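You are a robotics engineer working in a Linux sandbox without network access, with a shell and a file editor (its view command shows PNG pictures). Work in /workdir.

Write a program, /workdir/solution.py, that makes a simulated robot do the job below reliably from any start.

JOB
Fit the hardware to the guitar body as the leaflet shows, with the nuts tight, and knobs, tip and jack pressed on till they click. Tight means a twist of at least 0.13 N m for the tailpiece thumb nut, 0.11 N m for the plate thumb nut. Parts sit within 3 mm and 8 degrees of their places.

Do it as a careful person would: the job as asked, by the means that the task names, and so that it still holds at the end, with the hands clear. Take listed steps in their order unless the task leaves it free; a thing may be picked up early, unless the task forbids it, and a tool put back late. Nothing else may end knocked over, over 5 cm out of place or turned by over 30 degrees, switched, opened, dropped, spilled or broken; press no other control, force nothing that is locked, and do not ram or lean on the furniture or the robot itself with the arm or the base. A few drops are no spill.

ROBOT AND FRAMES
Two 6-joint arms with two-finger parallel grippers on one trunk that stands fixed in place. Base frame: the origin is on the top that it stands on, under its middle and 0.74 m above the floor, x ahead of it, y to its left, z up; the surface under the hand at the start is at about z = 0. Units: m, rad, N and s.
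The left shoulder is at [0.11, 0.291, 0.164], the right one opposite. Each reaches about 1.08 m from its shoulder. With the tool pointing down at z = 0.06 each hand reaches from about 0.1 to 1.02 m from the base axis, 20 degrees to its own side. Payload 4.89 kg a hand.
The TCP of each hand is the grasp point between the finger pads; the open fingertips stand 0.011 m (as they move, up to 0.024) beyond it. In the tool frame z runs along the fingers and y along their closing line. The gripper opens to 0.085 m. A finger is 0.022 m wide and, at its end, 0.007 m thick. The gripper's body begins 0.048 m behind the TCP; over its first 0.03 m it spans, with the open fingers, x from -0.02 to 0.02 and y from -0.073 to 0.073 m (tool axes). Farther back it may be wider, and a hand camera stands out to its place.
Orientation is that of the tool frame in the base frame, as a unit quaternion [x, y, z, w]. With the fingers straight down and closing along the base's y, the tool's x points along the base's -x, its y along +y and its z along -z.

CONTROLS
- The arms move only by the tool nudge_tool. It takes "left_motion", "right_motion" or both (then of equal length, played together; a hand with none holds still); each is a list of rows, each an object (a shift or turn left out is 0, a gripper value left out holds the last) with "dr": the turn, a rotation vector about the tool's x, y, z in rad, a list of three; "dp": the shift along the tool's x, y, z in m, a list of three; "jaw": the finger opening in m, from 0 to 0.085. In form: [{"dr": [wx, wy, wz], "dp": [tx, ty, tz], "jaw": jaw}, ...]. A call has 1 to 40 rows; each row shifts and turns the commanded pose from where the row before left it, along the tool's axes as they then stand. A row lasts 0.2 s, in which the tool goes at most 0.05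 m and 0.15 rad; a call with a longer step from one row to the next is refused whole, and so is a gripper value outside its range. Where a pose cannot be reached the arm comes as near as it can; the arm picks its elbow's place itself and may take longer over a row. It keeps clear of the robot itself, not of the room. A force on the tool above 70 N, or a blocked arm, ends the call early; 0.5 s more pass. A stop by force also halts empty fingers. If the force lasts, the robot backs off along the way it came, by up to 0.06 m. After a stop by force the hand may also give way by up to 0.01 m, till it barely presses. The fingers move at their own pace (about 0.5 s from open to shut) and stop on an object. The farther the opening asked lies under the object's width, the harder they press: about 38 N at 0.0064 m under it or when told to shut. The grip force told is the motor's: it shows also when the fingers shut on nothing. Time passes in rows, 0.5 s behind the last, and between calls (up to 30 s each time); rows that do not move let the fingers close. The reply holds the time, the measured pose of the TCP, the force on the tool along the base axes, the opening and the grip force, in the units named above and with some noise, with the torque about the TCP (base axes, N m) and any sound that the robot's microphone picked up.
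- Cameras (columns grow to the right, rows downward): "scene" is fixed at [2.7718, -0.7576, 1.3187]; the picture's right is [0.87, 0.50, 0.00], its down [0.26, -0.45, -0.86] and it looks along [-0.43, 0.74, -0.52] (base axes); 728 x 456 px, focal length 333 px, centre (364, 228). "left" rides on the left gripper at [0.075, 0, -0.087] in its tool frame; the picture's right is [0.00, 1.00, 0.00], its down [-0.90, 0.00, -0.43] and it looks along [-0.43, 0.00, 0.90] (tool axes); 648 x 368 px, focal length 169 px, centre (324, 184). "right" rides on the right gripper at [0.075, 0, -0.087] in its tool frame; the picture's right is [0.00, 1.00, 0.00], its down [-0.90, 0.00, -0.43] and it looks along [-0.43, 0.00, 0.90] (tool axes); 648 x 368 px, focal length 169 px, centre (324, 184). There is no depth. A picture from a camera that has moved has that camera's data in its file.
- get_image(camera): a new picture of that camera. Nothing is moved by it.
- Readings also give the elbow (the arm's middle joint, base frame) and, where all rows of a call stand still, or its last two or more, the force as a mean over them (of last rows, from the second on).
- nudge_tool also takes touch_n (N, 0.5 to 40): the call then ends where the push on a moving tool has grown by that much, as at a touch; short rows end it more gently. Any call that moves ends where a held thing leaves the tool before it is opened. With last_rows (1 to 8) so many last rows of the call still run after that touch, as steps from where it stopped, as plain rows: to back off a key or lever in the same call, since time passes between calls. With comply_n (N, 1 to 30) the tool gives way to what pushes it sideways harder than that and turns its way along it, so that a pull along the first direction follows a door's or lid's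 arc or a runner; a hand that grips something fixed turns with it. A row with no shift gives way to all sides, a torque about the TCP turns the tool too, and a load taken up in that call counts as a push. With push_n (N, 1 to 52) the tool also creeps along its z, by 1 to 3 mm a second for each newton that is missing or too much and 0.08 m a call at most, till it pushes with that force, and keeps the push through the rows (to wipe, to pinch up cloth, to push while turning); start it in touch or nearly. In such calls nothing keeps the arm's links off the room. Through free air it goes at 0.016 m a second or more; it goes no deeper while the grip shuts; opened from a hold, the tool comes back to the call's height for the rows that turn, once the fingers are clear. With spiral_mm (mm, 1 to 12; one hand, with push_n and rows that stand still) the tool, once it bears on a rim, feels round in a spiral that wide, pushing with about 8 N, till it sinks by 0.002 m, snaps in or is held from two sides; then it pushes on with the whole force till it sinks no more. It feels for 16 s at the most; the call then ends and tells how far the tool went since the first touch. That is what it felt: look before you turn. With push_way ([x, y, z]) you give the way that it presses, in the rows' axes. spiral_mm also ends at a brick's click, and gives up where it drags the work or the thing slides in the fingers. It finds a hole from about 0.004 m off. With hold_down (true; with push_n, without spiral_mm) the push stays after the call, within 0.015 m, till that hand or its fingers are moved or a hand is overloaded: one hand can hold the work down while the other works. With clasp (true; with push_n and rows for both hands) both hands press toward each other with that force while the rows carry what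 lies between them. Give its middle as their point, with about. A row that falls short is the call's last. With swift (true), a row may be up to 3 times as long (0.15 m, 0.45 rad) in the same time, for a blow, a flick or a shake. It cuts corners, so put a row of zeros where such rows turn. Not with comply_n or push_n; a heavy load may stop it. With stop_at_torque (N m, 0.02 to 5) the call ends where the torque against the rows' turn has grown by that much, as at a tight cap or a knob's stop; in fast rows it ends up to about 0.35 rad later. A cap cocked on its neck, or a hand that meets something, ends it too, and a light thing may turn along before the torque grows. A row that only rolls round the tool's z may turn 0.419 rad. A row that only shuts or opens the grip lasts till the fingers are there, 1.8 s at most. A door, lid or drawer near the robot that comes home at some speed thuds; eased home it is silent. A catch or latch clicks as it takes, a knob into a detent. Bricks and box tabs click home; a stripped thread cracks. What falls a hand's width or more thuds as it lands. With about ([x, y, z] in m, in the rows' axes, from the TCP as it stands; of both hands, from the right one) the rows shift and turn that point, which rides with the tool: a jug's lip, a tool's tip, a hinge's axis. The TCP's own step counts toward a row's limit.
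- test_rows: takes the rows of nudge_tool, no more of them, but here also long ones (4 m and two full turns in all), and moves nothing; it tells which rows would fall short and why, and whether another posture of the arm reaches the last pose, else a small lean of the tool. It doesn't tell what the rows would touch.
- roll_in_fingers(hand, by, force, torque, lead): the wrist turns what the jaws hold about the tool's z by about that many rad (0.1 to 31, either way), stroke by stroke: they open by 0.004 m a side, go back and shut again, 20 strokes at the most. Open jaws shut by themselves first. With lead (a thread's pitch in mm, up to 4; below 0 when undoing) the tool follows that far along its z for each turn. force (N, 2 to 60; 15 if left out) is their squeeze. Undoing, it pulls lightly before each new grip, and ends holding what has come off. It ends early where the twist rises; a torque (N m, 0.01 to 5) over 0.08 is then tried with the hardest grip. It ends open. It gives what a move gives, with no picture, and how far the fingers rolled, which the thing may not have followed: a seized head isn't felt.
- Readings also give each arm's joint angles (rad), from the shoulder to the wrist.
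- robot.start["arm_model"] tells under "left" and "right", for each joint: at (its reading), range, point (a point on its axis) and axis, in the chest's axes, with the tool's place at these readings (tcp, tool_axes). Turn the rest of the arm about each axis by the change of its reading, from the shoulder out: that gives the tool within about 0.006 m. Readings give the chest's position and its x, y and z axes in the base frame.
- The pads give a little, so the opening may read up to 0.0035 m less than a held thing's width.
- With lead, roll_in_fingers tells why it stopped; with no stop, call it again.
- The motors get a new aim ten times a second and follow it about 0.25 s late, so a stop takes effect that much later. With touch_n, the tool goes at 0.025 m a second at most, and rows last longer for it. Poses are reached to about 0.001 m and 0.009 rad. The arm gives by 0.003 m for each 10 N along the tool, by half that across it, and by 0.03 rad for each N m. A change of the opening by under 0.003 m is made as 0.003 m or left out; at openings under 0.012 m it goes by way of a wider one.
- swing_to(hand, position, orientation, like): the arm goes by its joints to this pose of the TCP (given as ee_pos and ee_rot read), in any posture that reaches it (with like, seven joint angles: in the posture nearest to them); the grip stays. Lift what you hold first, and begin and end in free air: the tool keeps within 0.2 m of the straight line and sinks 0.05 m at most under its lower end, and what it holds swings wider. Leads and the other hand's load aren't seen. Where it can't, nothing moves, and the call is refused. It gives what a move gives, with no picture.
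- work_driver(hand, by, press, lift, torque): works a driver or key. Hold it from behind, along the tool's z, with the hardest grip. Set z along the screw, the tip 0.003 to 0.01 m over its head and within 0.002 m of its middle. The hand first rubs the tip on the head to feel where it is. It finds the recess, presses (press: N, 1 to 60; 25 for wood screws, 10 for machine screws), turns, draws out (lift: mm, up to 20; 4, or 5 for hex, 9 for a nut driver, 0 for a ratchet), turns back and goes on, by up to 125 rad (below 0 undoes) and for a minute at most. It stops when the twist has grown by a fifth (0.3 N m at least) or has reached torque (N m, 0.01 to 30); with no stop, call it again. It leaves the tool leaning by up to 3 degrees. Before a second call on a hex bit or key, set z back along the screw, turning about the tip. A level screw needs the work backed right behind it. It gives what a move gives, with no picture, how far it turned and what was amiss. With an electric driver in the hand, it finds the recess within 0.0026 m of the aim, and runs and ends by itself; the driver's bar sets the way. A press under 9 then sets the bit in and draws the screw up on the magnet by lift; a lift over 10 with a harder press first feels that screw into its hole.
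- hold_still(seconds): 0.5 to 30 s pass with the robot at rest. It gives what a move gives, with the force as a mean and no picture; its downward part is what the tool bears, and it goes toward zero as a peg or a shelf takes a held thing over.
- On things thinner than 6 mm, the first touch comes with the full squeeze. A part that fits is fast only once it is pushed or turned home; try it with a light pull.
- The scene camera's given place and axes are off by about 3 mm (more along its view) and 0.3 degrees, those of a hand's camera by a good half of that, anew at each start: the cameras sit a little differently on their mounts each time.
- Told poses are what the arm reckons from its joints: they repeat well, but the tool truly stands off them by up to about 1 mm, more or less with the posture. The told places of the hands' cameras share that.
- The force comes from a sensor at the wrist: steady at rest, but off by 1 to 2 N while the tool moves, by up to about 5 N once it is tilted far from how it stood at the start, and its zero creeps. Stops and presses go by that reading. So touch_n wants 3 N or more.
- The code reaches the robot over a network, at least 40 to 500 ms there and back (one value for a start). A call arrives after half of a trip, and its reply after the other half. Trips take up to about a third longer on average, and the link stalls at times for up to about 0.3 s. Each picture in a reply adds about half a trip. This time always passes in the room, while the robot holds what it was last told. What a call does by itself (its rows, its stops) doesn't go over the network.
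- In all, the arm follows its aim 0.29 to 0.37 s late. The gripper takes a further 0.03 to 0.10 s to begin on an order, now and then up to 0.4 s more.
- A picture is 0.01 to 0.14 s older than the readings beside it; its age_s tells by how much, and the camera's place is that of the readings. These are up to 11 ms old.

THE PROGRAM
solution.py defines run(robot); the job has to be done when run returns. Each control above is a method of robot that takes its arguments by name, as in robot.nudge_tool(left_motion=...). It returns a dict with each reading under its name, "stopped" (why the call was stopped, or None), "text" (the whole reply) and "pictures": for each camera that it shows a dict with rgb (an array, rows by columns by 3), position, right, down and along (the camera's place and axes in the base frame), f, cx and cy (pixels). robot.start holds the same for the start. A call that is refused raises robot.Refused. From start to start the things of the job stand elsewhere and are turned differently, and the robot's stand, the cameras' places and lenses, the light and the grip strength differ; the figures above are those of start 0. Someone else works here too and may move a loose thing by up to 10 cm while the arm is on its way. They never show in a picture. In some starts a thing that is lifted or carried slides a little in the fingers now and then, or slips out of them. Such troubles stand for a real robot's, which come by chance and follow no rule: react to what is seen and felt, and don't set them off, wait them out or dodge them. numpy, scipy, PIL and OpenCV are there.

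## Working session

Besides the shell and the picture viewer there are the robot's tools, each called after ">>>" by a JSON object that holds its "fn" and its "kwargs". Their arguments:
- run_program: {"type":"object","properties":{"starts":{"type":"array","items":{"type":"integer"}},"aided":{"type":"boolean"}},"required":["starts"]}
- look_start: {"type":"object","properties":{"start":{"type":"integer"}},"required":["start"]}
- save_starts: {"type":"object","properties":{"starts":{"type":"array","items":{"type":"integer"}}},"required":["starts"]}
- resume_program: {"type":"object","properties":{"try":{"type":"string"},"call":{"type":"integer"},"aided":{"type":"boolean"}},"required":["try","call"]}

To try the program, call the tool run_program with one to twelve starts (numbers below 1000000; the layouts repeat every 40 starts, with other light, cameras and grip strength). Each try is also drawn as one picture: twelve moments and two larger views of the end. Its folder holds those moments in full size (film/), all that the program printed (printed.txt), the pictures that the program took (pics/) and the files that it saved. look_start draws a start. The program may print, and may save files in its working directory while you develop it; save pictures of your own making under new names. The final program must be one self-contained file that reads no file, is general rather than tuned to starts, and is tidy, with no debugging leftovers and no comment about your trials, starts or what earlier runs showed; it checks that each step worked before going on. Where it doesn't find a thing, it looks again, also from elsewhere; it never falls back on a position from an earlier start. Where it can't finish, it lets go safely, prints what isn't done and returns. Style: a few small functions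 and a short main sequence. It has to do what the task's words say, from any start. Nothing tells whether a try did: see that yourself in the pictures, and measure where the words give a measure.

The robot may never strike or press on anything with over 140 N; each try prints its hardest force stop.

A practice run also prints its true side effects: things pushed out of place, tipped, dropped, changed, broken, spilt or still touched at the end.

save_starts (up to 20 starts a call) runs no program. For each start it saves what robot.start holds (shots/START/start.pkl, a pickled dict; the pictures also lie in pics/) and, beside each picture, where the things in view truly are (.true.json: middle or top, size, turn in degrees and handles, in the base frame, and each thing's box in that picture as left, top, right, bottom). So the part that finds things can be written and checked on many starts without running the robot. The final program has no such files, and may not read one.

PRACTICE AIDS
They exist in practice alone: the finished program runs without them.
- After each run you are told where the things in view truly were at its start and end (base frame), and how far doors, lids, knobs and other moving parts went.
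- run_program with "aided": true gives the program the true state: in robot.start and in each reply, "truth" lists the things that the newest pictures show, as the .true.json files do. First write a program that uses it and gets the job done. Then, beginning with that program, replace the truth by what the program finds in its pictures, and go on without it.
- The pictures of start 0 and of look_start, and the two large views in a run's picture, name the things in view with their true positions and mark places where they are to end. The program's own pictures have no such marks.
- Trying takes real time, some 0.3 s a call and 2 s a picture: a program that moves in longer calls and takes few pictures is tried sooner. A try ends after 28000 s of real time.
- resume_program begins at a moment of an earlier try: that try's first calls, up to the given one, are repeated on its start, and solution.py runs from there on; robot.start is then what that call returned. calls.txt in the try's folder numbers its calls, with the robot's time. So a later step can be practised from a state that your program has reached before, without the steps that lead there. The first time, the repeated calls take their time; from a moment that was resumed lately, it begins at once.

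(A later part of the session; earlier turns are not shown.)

```bash
cd /workdir && cat src/a_core.py src/b_arm.py
```

```text
"""Fits the hardware to the guitar body, in the order of the leaflet."""
import cv2
import numpy as np
from scipy.interpolate import CubicSpline
from scipy.spatial.transform import Rotation

MM = 0.001
X, Y, Z = np.eye(3)
DOWN = np.diag([-1.0, 1.0, -1.0])


class Trouble(Exception):
    """A step did not work."""


# ---------------------------------------------------------------- geometry

def rot(vector):
    return Rotation.from_rotvec(vector).as_matrix()


def rotvec(matrix):
    return Rotation.from_matrix(matrix).as_rotvec()


def wrap(angle):
    return (angle + np.pi) % (2 * np.pi) - np.pi


def unit(vectors):
    return vectors / np.linalg.norm(vectors, axis=-1, keepdims=True)


def twist_and_lean(matrix):
    """Splits a rotation into a turn about the vertical and the lean that follows it."""
    quat = Rotation.from_matrix(matrix).as_quat()
    twist = wrap(2 * np.arctan2(quat[2], quat[3]))
    return twist, rotvec(matrix @ rot(-twist * Z))


class Pose:
    def __init__(self, p=(0, 0, 0), R=np.eye(3)):
        self.p, self.R = np.array(p, float), np.array(R, float)

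    def __matmul__(self, other):
        if isinstance(other, Pose):
            return Pose(self @ other.p, self.R @ other.R)
        return np.asarray(other) @ self.R.T + self.p

    def __add__(self, shift):
        return Pose(self.p + shift, self.R)

    def inv(self):
        return Pose(-self.p @ self.R, self.R.T)

    def at_height(self, z):
        return Pose([*self.p[:2], z], self.R)

    @property
    def yaw(self):
        return np.arctan2(self.R[1, 0], self.R[0, 0])


def level(p, yaw=0.0):
    return Pose(p, rot(yaw * Z))


def pointing_down(p, yaw=0.0):
    """A tool pose; the fingers close across the direction yaw, and the camera is behind."""
    return Pose(p, rot(yaw * Z) @ DOWN)


class Outline:
    """Edge points and the ways along the edge; the outside is on the right hand, seen from above."""

    def __init__(self, points, ways):
        self.points, self.ways = np.reshape(points, (-1, 3)), np.reshape(ways, (-1, 3))

    def __add__(self, other):
        return Outline(np.vstack([self.points, other.points]), np.vstack([self.ways, other.ways]))

    def __neg__(self):
        return Outline(self.points, -self.ways)

    def moved(self, pose):
        return Outline(pose @ self.points, self.ways @ pose.R.T)


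def mm(*values):
    return np.array(values) * MM


def along(corners, spacing):
    """Evenly spaced points on the lines from corner to corner."""
    steps = np.diff(corners, axis=0)
    ends = np.cumsum([0, *np.linalg.norm(steps, axis=1)])
    count = max(2, round(ends[-1] / spacing))
    lengths = (np.arange(count) + 0.5) * ends[-1] / count
    line = np.searchsorted(ends, lengths) - 1
    return Outline(corners[line] + (lengths - ends[line])[:, None] * unit(steps[line]), unit(steps[line]))


def rounded(length, width, radius, z=0, x=0, y=0):
    """The corners of a rounded rectangle, or of a circle, from measures in mm."""
    angles = (np.arange(32) + 0.5) * np.pi / 16
    arc = np.column_stack([np.cos(angles), np.sin(angles), np.zeros(32)])
    return (radius * arc + np.sign(arc) * [length / 2 - radius, width / 2 - radius, 0] + [x, y, z]) * MM


def around(corners, spacing):
    return along(np.vstack([corners, corners[:1]]), spacing)


def silhouette(pieces, eye, spacing):
    """The outline that convex pieces show to an eye."""
    ahead = unit(np.vstack(pieces).mean(axis=0) - eye)
    across = unit(np.cross(ahead, np.eye(3)[abs(ahead).argmin()]))

    def flat(points):
        local = (points - eye) @ np.column_stack([across, np.cross(across, ahead), ahead])
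        return (local[:, :2] / local[:, 2:]).astype(np.float32)

    hulls = [piece[cv2.convexHull(flat(piece)).ravel()] for piece in pieces]
    outlines = []
    for hull in hulls:
        edge = around(hull, spacing)
        shown = np.ones(len(edge.points), bool)
        for other in (flat(other) for other in hulls if other is not hull):
            way, to = unit(np.roll(other, -1, axis=0) - other), flat(edge.points)[:, None] - other
            shown &= (way[:, 0] * to[..., 1] - way[:, 1] * to[..., 0]).min(axis=1) < -0.5 * MM / np.linalg.norm(eye)
        outlines.append(Outline(edge.points[shown], edge.ways[shown]))
    return sum(outlines[1:], outlines[0])


# ---------------------------------------------------------------- pictures

CLEAR_ROWS = 196    # the fingers show below this row of a hand camera


class View:
    """A picture of a hand camera, corrected for the camera's mount and colour cast."""

    def __init__(self, picture, mount, balance):
        self.rgb = picture['rgb'][:CLEAR_ROWS] * np.float32(balance)
        axes = np.column_stack([picture['right'], picture['down'], picture['along']])
        self.camera = Pose(picture['position'], rot(rotvec(axes))) @ mount
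        self.f, self.centre = picture['f'], np.array([picture['cx'], picture['cy']]) - 0.5

    def pixels(self, points, camera=None):
        local = (camera or self.camera).inv() @ points
        return self.centre + self.f * local[..., :2] / np.maximum(local[..., 2:], MM)

    def shows(self, point, margin=0):
        return np.all(abs(self.pixels(point) - [self.centre[0], CLEAR_ROWS / 2]) < [self.centre[0] - margin, CLEAR_ROWS / 2 - margin])

    def plan(self, image, points):
        """The image's values at an array of points."""
        pixels = self.pixels(points)
        return read(image, pixels if pixels.ndim == 3 else pixels[None]).reshape(*pixels.shape[:-1], -1)


def read(image, pixels):
    """The image's values at a 2-D array of pixels; NaN outside of it."""
    values = cv2.remap(image, pixels.astype(np.float32), None, cv2.INTER_LINEAR, borderValue=[np.nan] * 4)
    return values.reshape(*pixels.shape[:2], -1)


def tones(view):
    return 60 * np.log(view.rgb + 10)


def blueness(view):
    return view.rgb[..., 2] - view.rgb[..., 0]


def brightness(view):
    return 60 * np.log(view.rgb.mean(axis=2) + 10)


def grid(centre, half_x, half_y, cell):
    xs, ys = (np.arange(-round(h / cell), round(h / cell) + 1) * cell for h in (half_x, half_y))
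    return np.stack(np.meshgrid(xs, ys, [0.0], indexing='ij'), -1)[:, :, 0] + centre


def edge_field(image, contrast):
    """Edges as complex numbers of size up to 1. The angle is the way in which a grey image falls, or twice the
    direction across an edge in a colour image."""
    down, right = np.gradient(image, axis=(0, 1))
    slope = np.nan_to_num(down + 1j * right)
    power = (abs(slope) ** 2).sum(axis=2) + contrast ** 2
    return -slope[..., 0] / np.sqrt(power) if image.shape[2] == 1 else (slope ** 2).sum(axis=2) / power


def stamp(field, points, weights, cell):
    """For each cell of a field, the weighted mean of the field at these offsets from it."""
    offsets = np.round(points[:, :2] / cell).astype(int)
    pad = abs(offsets).max()
    wide, (rows, columns) = np.pad(field, pad), field.shape
    return sum(wide[i:i + rows, j:j + columns] * weight for (i, j), weight in zip(offsets + pad, weights)).real / len(points)


def outward(outline):
    return (outline.ways[:, 1] - 1j * outline.ways[:, 0]).astype(np.complex64)


def find_edges(view, image, outline, camera, reach, contrast):
    """Where, within reach pixels of each point, the image falls most steeply outwards (changes most, if in colour)."""
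    at = view.pixels(outline.points, camera)
    way = unit(view.pixels(outline.points + MM * outline.ways, camera) - at + 1e-9) @ [[0, 1], [-1, 0]]
    steps = np.arange(-reach - 1, reach + 1.01, 0.25)
    profile = read(image, at[:, None] + steps[:, None] * way[:, None])
    fall = profile[:, :-8] - profile[:, 8:]
    fall = np.nan_to_num(fall[..., 0] if fall.shape[2] == 1 else np.linalg.norm(fall, axis=2))
    peak = fall.argmax(axis=1)
    top = fall.max(axis=1)
    weight = np.maximum(fall - 0.6 * top[:, None], 0) * (abs(np.arange(fall.shape[1]) - peak[:, None]) <= 5)
    offset = weight @ steps[4:-4] / (weight.sum(axis=1) + 1e-9)
    seen = np.isfinite(profile).all(axis=(1, 2))
    found = seen & (top > contrast) & (peak > 0) & (peak < fall.shape[1] - 1)
    return seen.sum(), outline.points[found], (at + offset[:, None] * way)[found], way[found]


def match(views, channel, shape, pose, play, reaches, contrast, mount_play=(0,) * 6):
    """Moves a pose (and the camera's mount) till a shape lies on the edges in the views.

    shape gives the outline for an eye's place in its frame; play tells how far each of x, y, z and the turns
    about them may be off. Returns the pose, the share of the outline that was met, and the change to the mount.
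    """
    play = np.concatenate([play, mount_play])
    free = play > 0
    images = [cv2.GaussianBlur(channel(view), (0, 0), 0.6) for view in views]

    def unpack(values):
        change = np.zeros(12)
        change[free] = values * play[free]
        return Pose(pose.p + change[:3], rot(change[3:6]) @ pose.R), Pose(change[6:9], rot(change[9:]))

    def misses(values):
        placed, mount = unpack(values)
        return np.concatenate([((view.pixels(placed @ point, view.camera @ mount) - pixel) * way).sum(axis=1)
                               for view, (point, pixel, way) in zip(views, edges)])

    values = np.zeros(free.sum())
    for reach in reaches:
        (placed, mount), edges, seen = unpack(values), [], 0
        for view, image in zip(views, images):
            outline = shape(placed.inv() @ view.camera.p).moved(placed)
            count, points, pixels, ways = find_edges(view, image, outline, view.camera @ mount, reach, contrast)
            edges.append((placed.inv() @ points, pixels, ways))
            seen += count
        miss = misses(values)
        slopes = np.column_stack([misses(values + 0.01 * e) - miss for e in np.eye(len(values))]) / 0.01
        for _ in range(5):
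            weighted = slopes.T / (1 + (miss / (0.2 * reach)) ** 2) / 0.4 ** 2
            values = values - np.linalg.solve(weighted @ slopes + np.eye(len(values)), weighted @ miss + values)
            miss = misses(values)
    placed, mount = unpack(values)
    return placed, (abs(miss) < 0.7).sum() / max(seen, 8), mount


# ---------------------------------------------------------------- arms

UPPER_ARM, FOREARM, SHOULDER_Z, SIDE_STEP, WRIST, HAND = 0.425, 0.392, 0.164, 0.134, 0.1, 0.242
CAMERA = np.array([0.075, 0, -0.087])
OPEN = 0.085


def finger_tips(opening):
    """How far the fingertips stand beyond the TCP."""
    return np.interp(opening, [0, 0.02, 0.035, 0.05, 0.06, 0.085], [0.024, 0.0242, 0.0233, 0.021, 0.0189, 0.011])


class Arm:
    def __init__(self, robot, side):
        self.robot, self.side = robot, side
        self.inward = -1 if side == 'left' else 1
        self.base = np.array([*robot.start['arm_model'][side]['point'][0][:2], SHOULDER_Z])
        self.mount, self.balance = Pose(), np.ones(3)
        self.take(robot.start)

    def take(self, reply, aim=None):
        """Notes the readings. The arm lands a little off its aim, so the aim is reckoned as a running mean."""
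        def value(name):
            return np.array(reply[f'{self.side}_{name}'])
        self.pose = Pose(value('ee_pos'), Rotation.from_quat(value('ee_rot')).as_matrix())
        self.force, self.torque, self.opening = value('contact_force'), value('torque'), value('width')
        self.joints = value('joint angles')
        self.stopped, self.text = reply['stopped'], reply['text']
        way = np.linalg.norm(aim.p - self.aim.p) if aim else 0
        self.arrived = aim and not self.stopped and np.linalg.norm(self.pose.p - aim.p) < 2.5 * MM + 0.015 * way
        self.trust = 1 - 1 / (1.05 + self.trust + (way / 0.06) ** 2) if self.arrived else 1
        aim = aim or self.pose
        self.aim = Pose(aim.p + self.trust * (self.pose.p - aim.p), rot(self.trust * rotvec(self.pose.R @ aim.R.T)) @ aim.R)

    def nudge(self, rows, aim=None, **options):
        self.take(self.robot.nudge_tool(**{f'{self.side}_motion': rows}, **options), aim)

    def look(self):
        return View(self.robot.get_image(camera=self.side)['pictures'][self.side], self.mount, self.balance)

    def bearing(self, pose):
        """The direction in which the arm stretches out to a pose."""
        x, y = (pose @ (-HAND * Z) - self.base)[:2]
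        return np.arctan2(y, x) - self.inward * np.arcsin(min(SIDE_STEP / np.hypot(x, y), 1))

    def wrist_turn(self, pose):
        return wrap(twist_and_lean(pose.R @ DOWN)[0] - self.bearing(pose))

    def balls(self, pose):
        """Centres and radii of balls that cover arm and hand at a pose; None if it is out of reach."""
        bearing = self.bearing(pose)
        ahead = rot(bearing * Z) @ X
        aside = self.inward * np.cross(Z, ahead)
        head = pose @ (-HAND * Z)
        wrist = head - WRIST * unit(np.cross(pose.R[:, 2], np.cross(Z, ahead))) - SIDE_STEP * aside
        span = np.linalg.norm(wrist - self.base)
        if not 0.15 < span < UPPER_ARM + FOREARM - 0.015 or abs(self.wrist_turn(pose)) > 2.9:
            return None
        rise = (np.arctan2((wrist - self.base)[2], (wrist - self.base) @ ahead)
                + np.arccos((span ** 2 + UPPER_ARM ** 2 - FOREARM ** 2) / (2 * span * UPPER_ARM)))
        elbow = self.base + UPPER_ARM * (np.cos(rise) * ahead + np.sin(rise) * Z)
        links = [(self.base, self.base + 0.158 * aside, 0.06), (self.base + SIDE_STEP * aside, elbow + SIDE_STEP * aside, 0.054), (elbow, wrist, 0.045),
                 (wrist, wrist + SIDE_STEP * aside, 0.045), (head, pose @ (-0.11 * Z), 0.045),
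                 (pose @ [0, -0.055, -0.065], pose @ [0, 0.055, -0.065], 0.022),
                 (pose @ (CAMERA - 0.02 * Y - 0.01 * Z), pose @ (CAMERA + 0.02 * Y - 0.01 * Z), 0.025)]
        return (np.vstack([np.linspace(a, b, 20) for a, b, _ in links]), np.repeat([r for _, _, r in links], 20))

    def path(self, start, goal, step):
        """Poses on the straight way to a goal; the wrist turns the way round that its stops allow."""
        (twist, lean), (_, end_lean) = twist_and_lean(start.R @ DOWN), twist_and_lean(goal.R @ DOWN)
        spin = self.wrist_turn(goal) - self.wrist_turn(start) + wrap(self.bearing(goal) - self.bearing(start))
        count = int(max(np.linalg.norm(goal.p - start.p) / step, (abs(spin) + np.linalg.norm(end_lean - lean)) / 0.14))
        return [Pose(start.p + t * (goal.p - start.p), rot(lean + t * (end_lean - lean)) @ rot((twist + t * spin) * Z) @ DOWN)
                for t in np.linspace(0, 1, count + 2)[1:]]

    def go(self, *goals, jaw=None, step=0.045, **options):
        poses = [self.aim]
        for goal in goals:
            poses += self.path(poses[-1], goal, step)
        rows = [{'dp': (a.inv() @ b.p).tolist(), 'dr': rotvec(a.R.T @ b.R).tolist()} for a, b in zip(poses, poses[1:])]
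        if jaw is not None:
            rows[0]['jaw'] = float(min(jaw, OPEN))
        for first in range(0, len(rows), 40):
            self.nudge(rows[first:first + 40], poses[:first + 41][-1], **options)
            if not self.arrived:
                break
        if not self.arrived and not options:
            raise Trouble(f'the {self.side} arm did not get there ({self.stopped or "out of reach"})')

    def settle(self, goal):
        """Bobs up and down till the tool stands squarely over a goal."""
        self.go(goal, step=0.015)
        for slack in (0.25, 0.25, 0.25, 0.3, 0.3, 0.35, 0.35, 0.4):
            if np.linalg.norm((self.pose.p - goal.p)[:2]) < slack * MM:
                break
            self.go(goal + 4 * MM * Z, goal)

    def touch(self, z, force=5):
        """Straight down to a height, unless something is felt before. Returns the way that was left."""
        self.go(self.aim.at_height(z), step=1.5 * MM, touch_n=force)
        return self.pose.p[2] - z

    def jaw(self, opening):
        self.nudge([{'jaw': float(np.clip(opening, 0, OPEN))}], self.aim)

    def elbow_up(self):
        """Swings an arm that stands bent over backwards into the usual posture."""
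        if abs(wrap(self.inward * self.joints[0] - self.bearing(self.pose))) < 0.3:
            return
        self.go(pointing_down(self.base + [0.026, -0.22 * self.inward, 0.26]))
        for ahead, out, up in ((0.36, 0, 0.26), (0.3, 0, 0.3), (0.25, -0.05, 0.3), (0.36, 0.05, 0.3), (0.36, 0.2, 0.24)):
            goal = pointing_down(self.base + [ahead, -out * self.inward, up])
            like = [self.inward * self.bearing(goal), -0.3, 0, 1.7, 1.4, np.pi / 2, -self.inward * self.wrist_turn(goal)]
            try:
                return self.take(self.robot.swing_to(hand=self.side, position=goal.p.tolist(), like=like,
                                                     orientation=Rotation.from_matrix(goal.R).as_quat().tolist()))
            except self.robot.Refused:
                continue
        raise Trouble(f'the {self.side} arm could not be unfolded')
```

```bash
cd /workdir && cat src/c_body.py src/d_parts.py src/e_bench.py
```

```text
# ---------------------------------------------------------------- the guitar body and the leaflet

# Body frame: on the top face in the middle of the bridge pickup's cavity, x towards the tail.
BODY_TOP = 0.0435
BODY_RIM = np.array([
    (-191.8, -32.7), (-201.6, -48.0), (-230.0, -82.7), (-251.4, -107.9), (-250.9, -120.6), (-238.7, -130.7),
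    (-217.5, -134.1), (-169.5, -129.4), (-128.3, -122.0), (-104.7, -121.9), (-75.0, -124.9), (-17.5, -141.1),
    (16.5, -152.7), (50.8, -164.1), (77.9, -166.0), (110.8, -162.3), (144.5, -149.5), (167.3, -129.9),
    (176.8, -118.2), (185.6, -105.8), (194.4, -86.7), (200.4, -63.2), (202.3, -42.2), (202.5, -12.2),
    (202.8, 20.8), (196.5, 83.3), (171.9, 127.8), (137.4, 156.2), (111.5, 163.6), (69.6, 164.5), (43.3, 158.5),
    (1.6, 141.8), (-20.7, 126.6), (-43.3, 119.3), (-64.3, 119.2), (-82.0, 122.1), (-107.6, 130.8),
    (-137.0, 126.8), (-149.8, 114.3), (-153.2, 90.6), (-154.7, 72.6), (-155.5, 57.7), (-158.5, 36.7)]) * MM


def body_outline():
    """The edges of the blue top face that no part ever covers."""
    lengths = np.cumsum([0, *np.linalg.norm(np.diff(BODY_RIM, axis=0), axis=1)])
    curve = CubicSpline(lengths, np.column_stack([BODY_RIM, np.zeros(len(BODY_RIM))]))
    stations = np.arange(0, lengths[-1], 10 * MM)
    neck_pocket = mm((-153, 27.9, 0), (-124.3, 27.9, 0), (-124.3, -27.9, 0), (-178, -27.9, 0))
    return Outline(curve(stations), unit(curve(stations, 1))) + along(neck_pocket, 7 * MM)


BODY_OUTLINE = body_outline()
CAVITIES = {'cream pickup': -around(rounded(36.1, 87, 0.1, x=-86), 6 * MM),
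            'black pickup': -around(rounded(36.1, 87, 0.1), 6 * MM),
            'control plate': -around(rounded(115.5, 24.5, 0.1, x=76.1, y=96.9), 6 * MM),
            'jack': -around(rounded(13.6, 13.6, 6.8, x=151.1, y=-75.2), 3.5 * MM)}
SLIDE = (0.02, 0.02, 0, 0, 0, 0.1)      # the play of a thing that lies flat at a known height


def spot_body(view, outline):
    """The body's pose from a picture that shows most of it, or None."""
    cell = 4 * MM
    places = grid([0.6, 0.25, BODY_TOP], 0.4, 0.55, cell)
    field = edge_field(view.plan(cv2.GaussianBlur(blueness(view), (0, 0), 1.5), places), 4).astype(np.complex64)
    best, pose = -np.inf, None
    for yaw in np.radians(np.arange(0, 360, 3)):
        turned = outline.moved(level(np.zeros(3), yaw))
        scores = stamp(field, turned.points, outward(turned).conj(), cell)
        if scores.max() > best:
            best, pose = scores.max(), level(places.reshape(-1, 3)[scores.argmax()], yaw)
    pose, share, _ = match([view], blueness, lambda eye: outline, pose, SLIDE, (5, 3, 2), 10)
    return pose if share > 0.5 else None


def beside_body():
    """Points of the bare bench top round the body, in its frame."""
    return BODY_OUTLINE.points + 0.03 * np.cross(BODY_OUTLINE.ways, Z) - BODY_TOP * Z


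# Leaflet frame: on the bench under the middle of the top edge, x towards the reader.
LEAFLET_LEAN, LEAFLET_HALF, LEAFLET_LENGTH = np.radians(29.5), 0.213, 0.303
LEAFLET_FACE = Pose([0, 0, 0.264], rot((np.pi / 2 - LEAFLET_LEAN) * Y))     # x down the sheet, z out of it
LEAFLET_PROP = Pose([0.036, 0, 0.2], rot(np.radians(112) * Y))


def spot_leaflet(view):
    """The leaflet's pose, or None: a bright top edge over a dark title, on a sheet full of print."""
    light = brightness(view)
    ink = np.minimum(cv2.morphologyEx(light, cv2.MORPH_BLACKHAT, np.ones((9, 9))) / 30, 1)
    glint = np.minimum(cv2.morphologyEx(light, cv2.MORPH_TOPHAT, np.ones((5, 5))) / 15, 1)
    ink, glint = cv2.GaussianBlur(ink, (0, 0), 1.5), cv2.GaussianBlur(glint, (0, 0), 0.8)
    across, title = np.linspace(-0.2, 0.2, 21), np.linspace(-0.195, 0.158, 21)
    cues = [(glint, 0, across, 1), (ink, 0, across, -1), (ink, -0.01, across, -1), (ink, 0.016, title, 1),
            (ink, 0.026, title, 1), (ink, 0.02, [-0.195, -0.185, 0.148, 0.158], 0.5),
            (ink, 0.02, [-0.212, -0.209, 0.172, 0.18, 0.19, 0.2], -0.7),
            (glint, 0, [-0.208, -0.2, 0.2, 0.208], 0.3), (glint, 0, [-0.23, -0.222, 0.222, 0.23], -0.3)]

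    def score(places, yaw):
        total = 0
        for image, down, sideways, weight in cues:
            points = level(np.zeros(3), yaw) @ LEAFLET_FACE @ np.array([[down, y, 0] for y in sideways])
            total += weight * np.nan_to_num(view.plan(image, places.reshape(-1, 1, 3) + points)).mean(axis=(1, 2))
        return total

    pose = level([0.22, 0.17, 0])
    for places, yaws in ((grid(0, 0.15, 0.33, 4 * MM)[:, ::2], np.arange(-24, 25, 1.5)),
                         (grid(0, 0.012, 0.08, 1.5 * MM)[:, ::2], np.arange(-2.5, 2.6, 0.5))):
        places, yaws = places + pose.p, pose.yaw + np.radians(yaws)
        scores = np.array([score(places, yaw) for yaw in yaws])
        turn, place = np.unravel_index(scores.argmax(), scores.shape)
        pose = level(places.reshape(-1, 3)[place], yaws[turn])
    return pose if scores.max() > 0.9 else None


def gap_to_leaflet(balls, leaflet):
    """The least gap between some balls and the sheet or the prop behind it."""
    centres, radii = balls
    gaps = []
    for face, length, half in ((LEAFLET_FACE, LEAFLET_LENGTH, LEAFLET_HALF), (LEAFLET_PROP, 0.215, 0.115)):
        local = (leaflet @ face).inv() @ centres
        gaps.append(np.linalg.norm(local - np.clip(local, [0, -half, -4 * MM], [length, half, 0]), axis=1) - radii)
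    return np.min(gaps)


# ---------------------------------------------------------------- the parts

def slab(length, width, radius, low, high, x=0, y=0):
    return np.vstack([rounded(length, width, radius, z, x, y) for z in (low, high)])


def drum(diameter, low, high, x=0):
    return slab(diameter, diameter, diameter / 2, low, high, x)


SHAPES = {
    'cream pickup': [slab(86, 35, 5, -14, 14)],
    'black pickup': [slab(86, 35, 5, -14, 14)],
    'pickup ring': [slab(101, 7, 1, -4, 4, y=y) for y in (-21.5, 21.5)] + [slab(7, 50, 1, -4, 4, x=x) for x in (-47, 47)],
    'bridge collar': [drum(15, -4, 4)],
    'tailpiece': [slab(106, 18, 5, -6.5, 6.5)],
    'guitar bridge': [slab(92, 14, 3, -7, 4), slab(60, 7, 0.5, 4, 7)],
    'tailpiece thumb nut': [drum(18.6, -5.5, 5.5)],
    'barrel jack': [np.vstack([drum(21, 4, 10.5), rounded(15, 15, 7.5, 1)]), drum(13, -10.5, 1)],
    'control plate': [slab(174, 34, 11, -4, -1.3), slab(112, 22, 8, -15, -4)],
    'plate thumb nut': [drum(16, -5, 5)],
    'switch tip': [drum(12, -8.5, 8.5)],
    'guitar knob': [drum(20, -8.5, 8.5)]}


# ---------------------------------------------------------------- the bench

TRAVEL_Z = {'left': 0.12, 'right': 0.2}
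REST = {'left': pointing_down([0.47, 0.44, 0.62]), 'right': pointing_down([0.45, -0.7, 0.4], -0.5)}
LEAFLET_GRIP = LEAFLET_FACE @ Pose([0.015, -0.11, -0.002], np.column_stack([-Y, -Z, X]))


class Bench:
    """The two arms, and what is known about the things on the bench."""

    def __init__(self, robot):
        self.left, self.right = Arm(robot, 'left'), Arm(robot, 'right')
        self.body = self.leaflet = self.leaflet_home = None
        self.fitted = []

    def can_reach(self, arm, pose, leaflet=None):
        balls = arm.balls(pose)
        return balls is not None and gap_to_leaflet(balls, leaflet or self.leaflet) > 0.008

    def travel(self, arm, goal, jaw=None):
        """Up, across and down to a pose."""
        height = TRAVEL_Z[arm.side]
        way = [goal]
        if np.linalg.norm((goal.p - arm.pose.p)[:2]) > 0.01 or abs(wrap(goal.yaw - arm.pose.yaw)) > 0.1:
            way = [pose.at_height(height) for pose in (arm.pose, goal) if pose.p[2] < height - 0.01] + way
        arm.go(*way, jaw=jaw)

    def rest(self, arm):
        self.travel(arm, REST[arm.side])

    def clear_start(self):
        for arm in (self.right, self.left):
            arm.go(arm.pose.at_height(0.42), jaw=OPEN)
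            arm.elbow_up()
            arm.go(REST[arm.side])

    # The leaflet stands in the way of the left upper arm, so it is slid aside for a while.

    def find_leaflet(self):
        """Looks till the leaflet is seen from straight ahead."""
        y = self.leaflet.p[1] if self.leaflet else 0.22
        for other_y in (0.35, 0.1, 0.28, 0.16, 0.05):
            y = max(y, 0.06)
            self.travel(self.left, Pose([0.42, y, 0.4], rot(0.3 * Y) @ DOWN), jaw=OPEN)
            seen = spot_leaflet(self.left.look())
            if seen and abs(seen.p[1] - y) < 0.08:
                self.leaflet, self.leaflet_home = seen, self.leaflet_home or seen
                return
            y = seen.p[1] if seen else other_y
        raise Trouble('the leaflet was not found')

    def slide_leaflet(self, goal):
        arm = self.left
        self.rest(self.right)
        for _ in range(3):
            self.find_leaflet()
            if np.linalg.norm(self.leaflet.p - goal.p) < 0.015 and abs(self.leaflet.yaw - goal.yaw) < 0.1:
                return
            grip, put = self.leaflet @ LEAFLET_GRIP, goal @ LEAFLET_GRIP
            back = Pose(-0.07 * Z)
            arm.go(pointing_down(grip.p + [0.08, 0, 0.13], np.pi / 2), grip @ back, jaw=0.06)
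            arm.go(grip, step=0.02)
            arm.jaw(0)
            if arm.opening > 1.5 * MM:
                put = put + (arm.pose.p - grip.p)
                arm.go(arm.pose + 6 * MM * Z, put + 6 * MM * Z, put, step=0.016)
                self.leaflet = goal
            arm.jaw(0.06)
            arm.go(arm.pose @ back, pointing_down(arm.pose.p + [0.08, 0, 0.13], np.pi / 2))
        raise Trouble('the leaflet could not be slid')

    def make_room(self, arm, poses):
        """Slides the leaflet, if need be, by the least way that lets the arm take all these poses."""
        if all(self.can_reach(arm, pose) for pose in poses):
            return
        places = [self.leaflet_home + shift * Y for shift in np.arange(-0.4, 0.2, 0.01)]
        for place in sorted(places, key=lambda place: abs(place.p[1] - self.leaflet.p[1])):
            if place.p[1] > 0 and all(self.can_reach(arm, pose, place + slack * Y)
                                      for pose in poses for slack in (-0.015, 0.015)):
                return self.slide_leaflet(place)
        raise Trouble('a place is out of reach')

    def body_edges(self):
        return sum((edges for name, edges in CAVITIES.items() if name not in self.fitted), BODY_OUTLINE)

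    def find_body(self):
        for x, y in ((0.6, 0.24), (0.55, 0.36), (0.55, 0.12)):
            self.travel(self.left, pointing_down([x, y, 0.36]))
            self.body = spot_body(self.left.look(), self.body_edges())
            if self.body:
                return
        raise Trouble('the guitar body was not found')

    def calibrate(self):
        """Works out how the left camera sits on its mount from views of the body's cavities."""
        views = []
        for x, y, z, turn in ((0.03, 0.01, 0.1, -90), (0.03, 0.03, 0.06, -180), (0.03, 0.04, 0.1, -45),
                              (0.0, 0.03, 0.06, 0), (0.03, 0.06, 0.06, 50), (0.03, 0.02, 0.05, -90)):
            self.travel(self.left, pointing_down(self.body @ [x, y, z], self.body.yaw + np.radians(turn)))
            views.append(self.left.look())
        self.body, share, mount = match(views, blueness, lambda eye: self.body_edges(), self.body, SLIDE, (7, 4, 2, 2), 12,
                                        (0.002, 0.002, 0.003, 0.004, 0.004, 0.004))
        if share > 0.8:
            self.left.mount = self.left.mount @ mount
        return share > 0.8
```

```bash
cd /workdir && cat devlib.py dev/aid.py dev/data.py dev/fake.py dev/notes.sh solution.py; ls runs; nproc; free -g
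```

```text
import sys,pickle; sys.path.insert(0,'/workdir')
import numpy as np, sol
from sol import *
np.set_printoptions(suppress=True,precision=4,linewidth=220)
import re
def short(t):
    t=t.replace("\n"," ")
    t=re.sub(r'stopped in row (\d+) \(\w+ hand\): the force on the tool changed by as much as was asked.*',r'TOUCH r\1',t)
    t=re.sub(r'stopped in row (\d+) \(\w+ hand\): the force on the tool passed its limit at (\d+) N.*',r'FORCE \2 r\1',t)
    return t
class Spy:
    """wraps robot: logs calls, keeps pictures and truth"""
    def __init__(s,robot,verbose=True):
        s.robot=robot; s.start=robot.start; s.Refused=robot.Refused; s.shots=[]; s.truth={}; s.tag=''; s.last=robot.start; s.verbose=verbose; s.log=open('log.txt','w'); s.n=0
        s.note(robot.start)
    def note(s,r):
        for t in r.get('truth') or []:
            l=s.truth.setdefault(t['name'],[]); 
            l[:]=[x for x in l if np.linalg.norm(np.subtract(x['centre'],t['centre']))>0.008]+[t]
    def __getattr__(s,name):
        def f(**k):
            r=getattr(s.robot,name)(**k); s.n+=1
            if name=='get_image':
                h=k['camera']; d=dict(r['pictures'][h]); d.update(hand=h,name=s.tag,truth=r.get('truth'),n=s.n)
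                if h!='scene': d.update(p=s.last[h+'_ee_pos'],quat=s.last[h+'_ee_rot'],w=s.last[h+'_width'])
                s.shots.append(d); s.note(r); print(s.n,'picture',len(s.shots)-1,h,s.tag,file=s.log)
            elif name!='test_rows':
                s.last=r; h=k.get('hand') or ('right' if 'right_motion' in k else 'left')
                extra=[l for l in r['text'].split('\n') if l and not l.startswith(('time','left_','right_','chest','left joints','right joints'))]
                R=Rotation.from_quat(r[h+'_ee_rot']).as_matrix(); tw,le=twist_and_lean(R@DOWN)
                opts={a:(round(b,3) if isinstance(b,float) else b) for a,b in k.items() if not a.endswith('motion') and a not in('hand','like','position','orientation')}
                print(s.n,f"t{r['time']:.0f}",name[:5],h[0],(np.array(r[h+'_ee_pos'])*1e3).round(1),f'{np.degrees(tw):.1f}',*([np.degrees(le[:2]).round(1)] if np.abs(le).max()>0.008 else []),'f',np.array(r[h+'_contact_force']),*(['tq',np.array(r[h+'_torque'])] if np.abs(r[h+'_torque']).max()>0.25 or name!='nudge_tool' else []),f"w{r[h+'_width']*1e3:.1f} g{r[h+'_grip_force']:.0f}",opts or '',short(r['stopped'] or ''),[short(e) for e in extra if not e.startswith(('stops so far','stopped in row'))] or '',file=s.log,flush=True)
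            return r
        return f
    def say(s,*a): print('#',*a,file=s.log,flush=True)
    def save(s,**k): pickle.dump(dict(shots=s.shots,truth=s.truth,**k),open('data.pkl','wb'))
def dump(B,name):
    pickle.dump({k:v for k,v in B.__dict__.items() if k not in('left','right')}|{'mount':B.left.mount},open(f'/workdir/dev/state_{name}.pkl','wb'))
def load(B,name):
    d=pickle.load(open(f'/workdir/dev/state_{name}.pkl','rb')); B.left.mount=d.pop('mount'); B.__dict__.update(d)
import sys; sys.path.insert(0,'/workdir')
from devlib import *
import traceback
class T:
    def __init__(s,robot):
        s.S=Spy(robot); s.B=Bench(s.S); s.L,s.R=s.B.left,s.B.right; s.used=set()
    def load(s,run):
        st,tr=pickle.load(open(f'/workdir/runs/{run}/state.pkl','rb')); s.L.mount=st.pop('mount'); s.used=st.pop('used',set()); s.B.__dict__.update(st); s.S.truth=tr
    def dump(s):
        pickle.dump(({k:v for k,v in s.B.__dict__.items() if k not in('left','right')}|{'mount':s.L.mount,'used':s.used},s.S.truth),open('state.pkl','wb'))
    def roll(s,**k): s.L.take(s.S.roll_in_fingers(hand='left',**k))
    def retry(s,name,f):
        for k in range(3):
            try: return f()
            except Trouble as e:
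                s.S.say('TROUBLE',e)
                if 'left the tool' not in str(e): raise
                s.over(s.L.pose.at_height(0).p*[1,0.5,1]+[0,0.31,0],0.16,0,'lost '+name); s.S.truth[name]=[x for x in s.S.shots[-1]['truth'] if x['name']==name]; s.used={u for u in s.used if u[0]!=name}
    def truth(s,name,side=None):
        l=[t for t in s.S.truth[name] if abs(t['centre'][1]-s.B.body.p[1])>0.24]
        l=[t for t in l if (name,tuple(t['centre'][:2])) not in s.used]; t=l[0]; s.used.add((name,tuple(t['centre'][:2]))); s.S.truth[name]=[x for x in s.S.truth[name] if x is not t]; return t
    def grasp(s,arm,p,yaw,w,tip,gap=14):
        g=pointing_down(np.array(p)+(tip*MM+finger_tips(w*MM))*Z,yaw)
        s.B.travel(arm,g+0.035*Z,jaw=(w+gap)*MM); arm.settle(g+0.003*Z); arm.touch(g.p[2]); arm.jaw(0); return g
    def pose(s,p,yaw,w,tip): return pointing_down(np.array(p)+(tip*MM+finger_tips(w*MM))*Z,yaw)
    def release(s,arm,w,gap=10): arm.jaw((w+gap)*MM); arm.go(arm.aim+0.04*Z)
    def insert(s,g,entry,off=(0,0,0)):
        L=s.L; g=g+mm(*off)
        s.B.travel(L,g+(entry*MM+0.025)*Z); L.settle(g+(entry*MM+0.002)*Z); e=((L.pose.p-g.p)*1e3).round(2)[:2]
        left=L.touch(g.p[2]-0.002)-0.002; s.S.say('err',e,'left',round(left*1e3,2))
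        if left>entry*MM-0.0015:
            L.nudge([{}]*3,push_n=10,spiral_mm=3); s.S.say('after spiral',((L.pose.p-g.p)*1e3).round(2))
        elif left>0.0007:
            left=L.touch(g.p[2]-0.002,10)-0.002; s.S.say('again left',round(left*1e3,2))
    def feel(s,u,v,h,w=0,yaw=0):
        L=s.L; g=pointing_down(s.B.body@mm(u,v,h)+finger_tips(w*MM)*Z,s.B.body.yaw-np.pi/2+yaw)
        s.B.travel(L,g+0.012*Z,jaw=w*MM); L.go(g+0.004*Z); left=L.touch(g.p[2]-0.01)-0.01; s.S.say('height at',u,v,round(h+left*1e3,2)); L.go(L.aim+0.02*Z)
    def over(s,p,h=0.06,yaw=0,tag=''):
        s.S.tag=tag; s.B.travel(s.L,pointing_down(np.array(p)+h*Z,yaw)@Pose([-0.075,0,0]),jaw=OPEN); return s.L.look()
    def refit(s):
        B=s.B; v=s.over(B.body@mm(40,20,0),0.09,B.body.yaw-np.pi/2,'refit'); old=B.body
        B.body,share,_=match([v],blueness,B.body_edges(),B.body,SLIDE,(5,3,2,2),12); s.S.say('body moved',((B.body.p-old.p)*1e3).round(2)[:2],round(np.degrees(B.body.yaw-old.yaw),2),round(share,2))
    def long_part(s,name,l,w,h,tip,seat,entry):
        S,B,L,R=s.S,s.B,s.L,s.R
        t=s.truth(name); S.say('=====',name); B.rest(L)
        yaw=np.radians(t['yaw']+90); yaw=(yaw+np.pi/4)%np.pi-np.pi/4
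        s.grasp(R,[*t['centre'][:2],t['foot_top_z'][0]],yaw,w,tip)
        stage=B.body@Pose(mm(-75,88,0)); g=s.pose(stage.p,stage.yaw,w,tip)
        B.travel(R,g+0.03*Z); R.go(g+0.003*Z); R.touch(g.p[2]-0.003); s.release(R,w); B.travel(R,pointing_down([0.5,-0.3,0.2],0.5))
        for k in range(3):
            try: return s.from_stage(name,l,w,h,tip,seat,entry,stage)
            except Trouble as e:
                S.say('TROUBLE',e)
                if 'left the tool' not in str(e): raise
    def from_stage(s,name,l,w,h,tip,seat,entry,stage):
        S,B,L,R=s.S,s.B,s.L,s.R
        s.refit()
        v=s.over(stage.p,0.06,stage.yaw-np.pi/2,'stage '+name)
        pose,share,_=match([v],blueness,-rectangle(h*MM*Z,l*MM/2,w*MM/2,3*MM),stage,SLIDE,(6,4,2,2),10)
        S.say('stage fit',((B.body.inv()@pose.p)*1e3).round(2),round(np.degrees(pose.yaw-B.body.yaw),2),round(share,2))
        s.grasp(L,pose.p,pose.yaw,w,tip); off=pose.inv()@L.pose.p; S.say('grip offset',(off*1e3).round(2),'w',L.opening)
        target=B.body@level(mm(*seat),-np.pi/2)
        s.insert(pointing_down(target@[off[0],0,off[2]],target.yaw),entry); s.release(L,w); B.fitted.append(name)
    def round_pick(s,name,w,tip,yaw=0.):
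        S,B,L=s.S,s.B,s.L; t=s.truth(name); S.say('=====',name,t['centre'],t['tilt']); s.refit()
        p=np.array([*t['centre'][:2],t['foot_top_z'][0]])
        B.make_room(L,[s.pose(p,a,w,tip) for a in (yaw,yaw+np.pi/2)])
        s.grasp(L,p,yaw+np.pi/2,w,tip,8); a=L.pose; L.jaw((w+8)*MM)
        L.go(pointing_down(L.aim.p,yaw)); L.jaw(0); d=L.pose.R[:,0]; off=(a.p-L.pose.p)@d; S.say('w',L.opening,'off',round(off*1e3,2))
        return np.array([off,0,0]),L.pose.p[2]-p[2]
    def round_part(s,name,w,tip,seat,entry,yaw,off=(0,0,0),pick_yaw=0.):
        o,dz=s.round_pick(name,w,tip,pick_yaw)
        g=pointing_down(s.B.body@mm(*seat)+dz*Z,s.B.body.yaw+yaw)@Pose(-o); s.insert(g,entry,off); return g
def guard(f):
    def run(robot):
        t=T(robot)
        try: f(t,t.S,t.B,t.L,t.R)
        except Trouble as e: print('TROUBLE',e)
        except Exception as e: print(traceback.format_exc()[-600:])
        finally: t.S.save()
    return run
import sys; sys.path.insert(0,'/workdir')
from devlib import *
import glob,os
ALL=sum(CAVITIES.values(),BODY_OUTLINE)
def prep(f):
    """views (calibrated, balanced) with tags, truth"""
    d=pickle.load(open(f'/workdir/runs/{f}/data.pkl','rb')); sh=d['shots']; one=np.ones(3)
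    i=[k for k,s in enumerate(sh) if s['hand']=='left' and abs(s['p'][2]-0.36)<0.01][0]
    v0=View(sh[i],Pose(),one); body=spot_body(v0,ALL)
    body,share,mount=match([View(s,Pose(),one) for s in sh[i+1:i+7]],blueness,lambda e:ALL,body,SLIDE,(7,4,2,2),12,(0.002,0.002,0.003,0.004,0.004,0.004))
    bal={}
    for h,vs in (('left',[v0]),('right',[View(s,Pose(),one) for s in sh if s['hand']=='right' and s['p'][2]>0.18])):
        if vs: bal[h]=128/np.nanmedian(np.vstack([v.plan(v.rgb,body@beside_body()) for v in vs]),axis=0)
    views=[]
    for s in sh:
        if s['hand'] in bal:
            v=View(s,mount if s['hand']=='left' else Pose(),bal[s['hand']]); v.tag=s['name']; v.truth=s['truth']; v.hand=s['hand']; v.tcp=s['p']; views.append(v)
    return dict(name=f,body=body,share=share,views=views,truth=d['truth'],bal=bal,mount=mount)
SETS=['013_start72','013_start41','015_start40','015_start41','015_start23','015_start31','015_start33','015_start25','015_start38','015_start45']
def sets():
    if not os.path.exists('/workdir/dev/sets.pkl'): pickle.dump([prep(f) for f in SETS],open('/workdir/dev/sets.pkl','wb'))
    return pickle.load(open('/workdir/dev/sets.pkl','rb'))
import sys,pickle; sys.path.insert(0,'/workdir')
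from devlib import *
class Fake:
    Refused=Exception
    def __init__(s,n=0): s.start=pickle.load(open(f'/workdir/shots/{n}/start.pkl','rb'))
#!/bin/bash
grep -E "^#|heard|leant|FORCE|left the tool|spiral|roll_|would" $1/log.txt | cut -c1-${2:-220} | tr '\n' '|' | sed 's/|# =====/\n=====/g; s/|# / | /g'; echo
import sys; sys.path.insert(0,'/workdir/dev')
from aid import *
@guard
def run(t,S,B,L,R):
    t.load('025_start0'); t.refit()
    def plate():
        c=level([0.57,0.558,0.009],0); v=t.over(c.p,0.07,np.pi/2,'plate')
        pose,share,_=match([v],lambda v:v.rgb,rectangle(13.7*MM*Z,87*MM,17*MM,3*MM,11*MM),c,SLIDE,(6,4,2,2),10); S.say('plate',pose.p,pose.yaw,share)
        B.make_room(L,[pointing_down(pose.p+0.03*Z,0)])
        t.grasp(L,pose.p,pose.yaw,34,8); off=pose.inv()@L.pose.p; S.say('grip offset',(off*1e3).round(2),'w',L.opening)
        target=B.body@level(mm(76,97,-11+3),np.pi)
        t.insert(pointing_down(target@[off[0],0,off[2]],target.yaw),8.5); t.release(L,34); B.fitted.append('control plate')
    t.retry('control plate',plate); t.feel(72,97,3,0,0); t.feel(88,97,19,0); t.feel(28,97,19,0); t.feel(0,97,11,0)
    def nut(u):
        o,dz=t.round_pick('plate thumb nut',15.5,3.5)
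        g=pointing_down(B.body@mm(u,97,3)+dz*Z,B.body.yaw-np.pi/2)@Pose(-o)
        B.travel(L,g+0.035*Z); L.settle(g+0.011*Z); left=L.touch(g.p[2]); S.say('nut over seat',left*1e3,(L.pose.p-g.p)*1e3)
        for i in range(4):
            t.roll(by=31,torque=0.2,lead=1.0 if u else 0.8); S.say('over seat',((L.pose.p-g.p)*1e3).round(2))
            if L.stopped: break
        L.jaw(0); S.say('w',L.opening,L.torque); y0=L.pose.yaw
        L.nudge([{'dr':[0,0,0.05]}]*6,stop_at_torque=0.15); S.say('check',L.stopped,L.torque,np.degrees(wrap(L.pose.yaw-y0)))
        L.jaw(0.026); L.nudge([{'dp':[0,0,-0.04]}]); t.feel(u,97,13,7)
    for u in (0,152): t.retry('plate thumb nut',lambda: nut(u))
    def knob(name,u,w):
        o,dz=t.round_pick(name,w,8)
        g=pointing_down(B.body@mm(u,97,6)+dz*Z,B.body.yaw)@Pose(-o)
        B.travel(L,g+0.035*Z); L.settle(g+0.016*Z); left=L.touch(g.p[2]-0.003); S.say('over 6',(L.pose.p-g.p)*1e3)
        if L.pose.p[2]-g.p[2]>0.012: L.nudge([{}]*3,push_n=10,spiral_mm=3); S.say('after spiral',((L.pose.p-g.p)*1e3).round(2))
        t.release(L,w); 
        g=pointing_down(B.body@mm(u,97,23)+0.024*Z,B.body.yaw); L.go(g+0.018*Z,jaw=0); L.touch(g.p[2]-0.01); S.say('top',23+(L.pose.p-g.p)[2]*1e3)
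        for f in (12,22,32,45):
            L.nudge([{}]*8,push_n=f); S.say('push',f,((L.pose.p-g.p)*1e3).round(2),L.force)
            if 'heard' in L.text: break
        L.nudge([{'dp':[0,0,-0.05]}]); t.feel(u,97,23,0,np.pi/2)
    for n,u,w in (('guitar knob',120,20),('guitar knob',88,20),('guitar knob',56,20),('switch tip',28,12)):
        if n=='switch tip': S.truth[n]=[dict(centre=[0.491,0.68,0.018],foot_top_z=[0.009],tilt=0)]
        t.retry(n,lambda: knob(n,u,w))
    t.refit(); t.over(B.body@mm(76,97,0),0.07,0,'done'); t.dump()
002_start1
004_start0
005_start0
006_start0
007_start0
008_start0
009_start0
010_start1
010_start10
010_start25
010_start5
011_start0
012_start24
012_start32
012_start33
013_start40
013_start41
013_start72
015_start14
015_start23
015_start25
015_start31
015_start33
015_start34
015_start38
015_start40
015_start41
015_start45
015_start50
015_start51
016_start160
017_start160
018_start160
019_start160
020_start160
021_start0
021_start80
022_start0
023_start0
024_start0
025_start0
026_start0
2
               total        used        free      shared  buff/cache   available
Mem:               3           0           3           0           0           3
Swap:              0           0           0
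```

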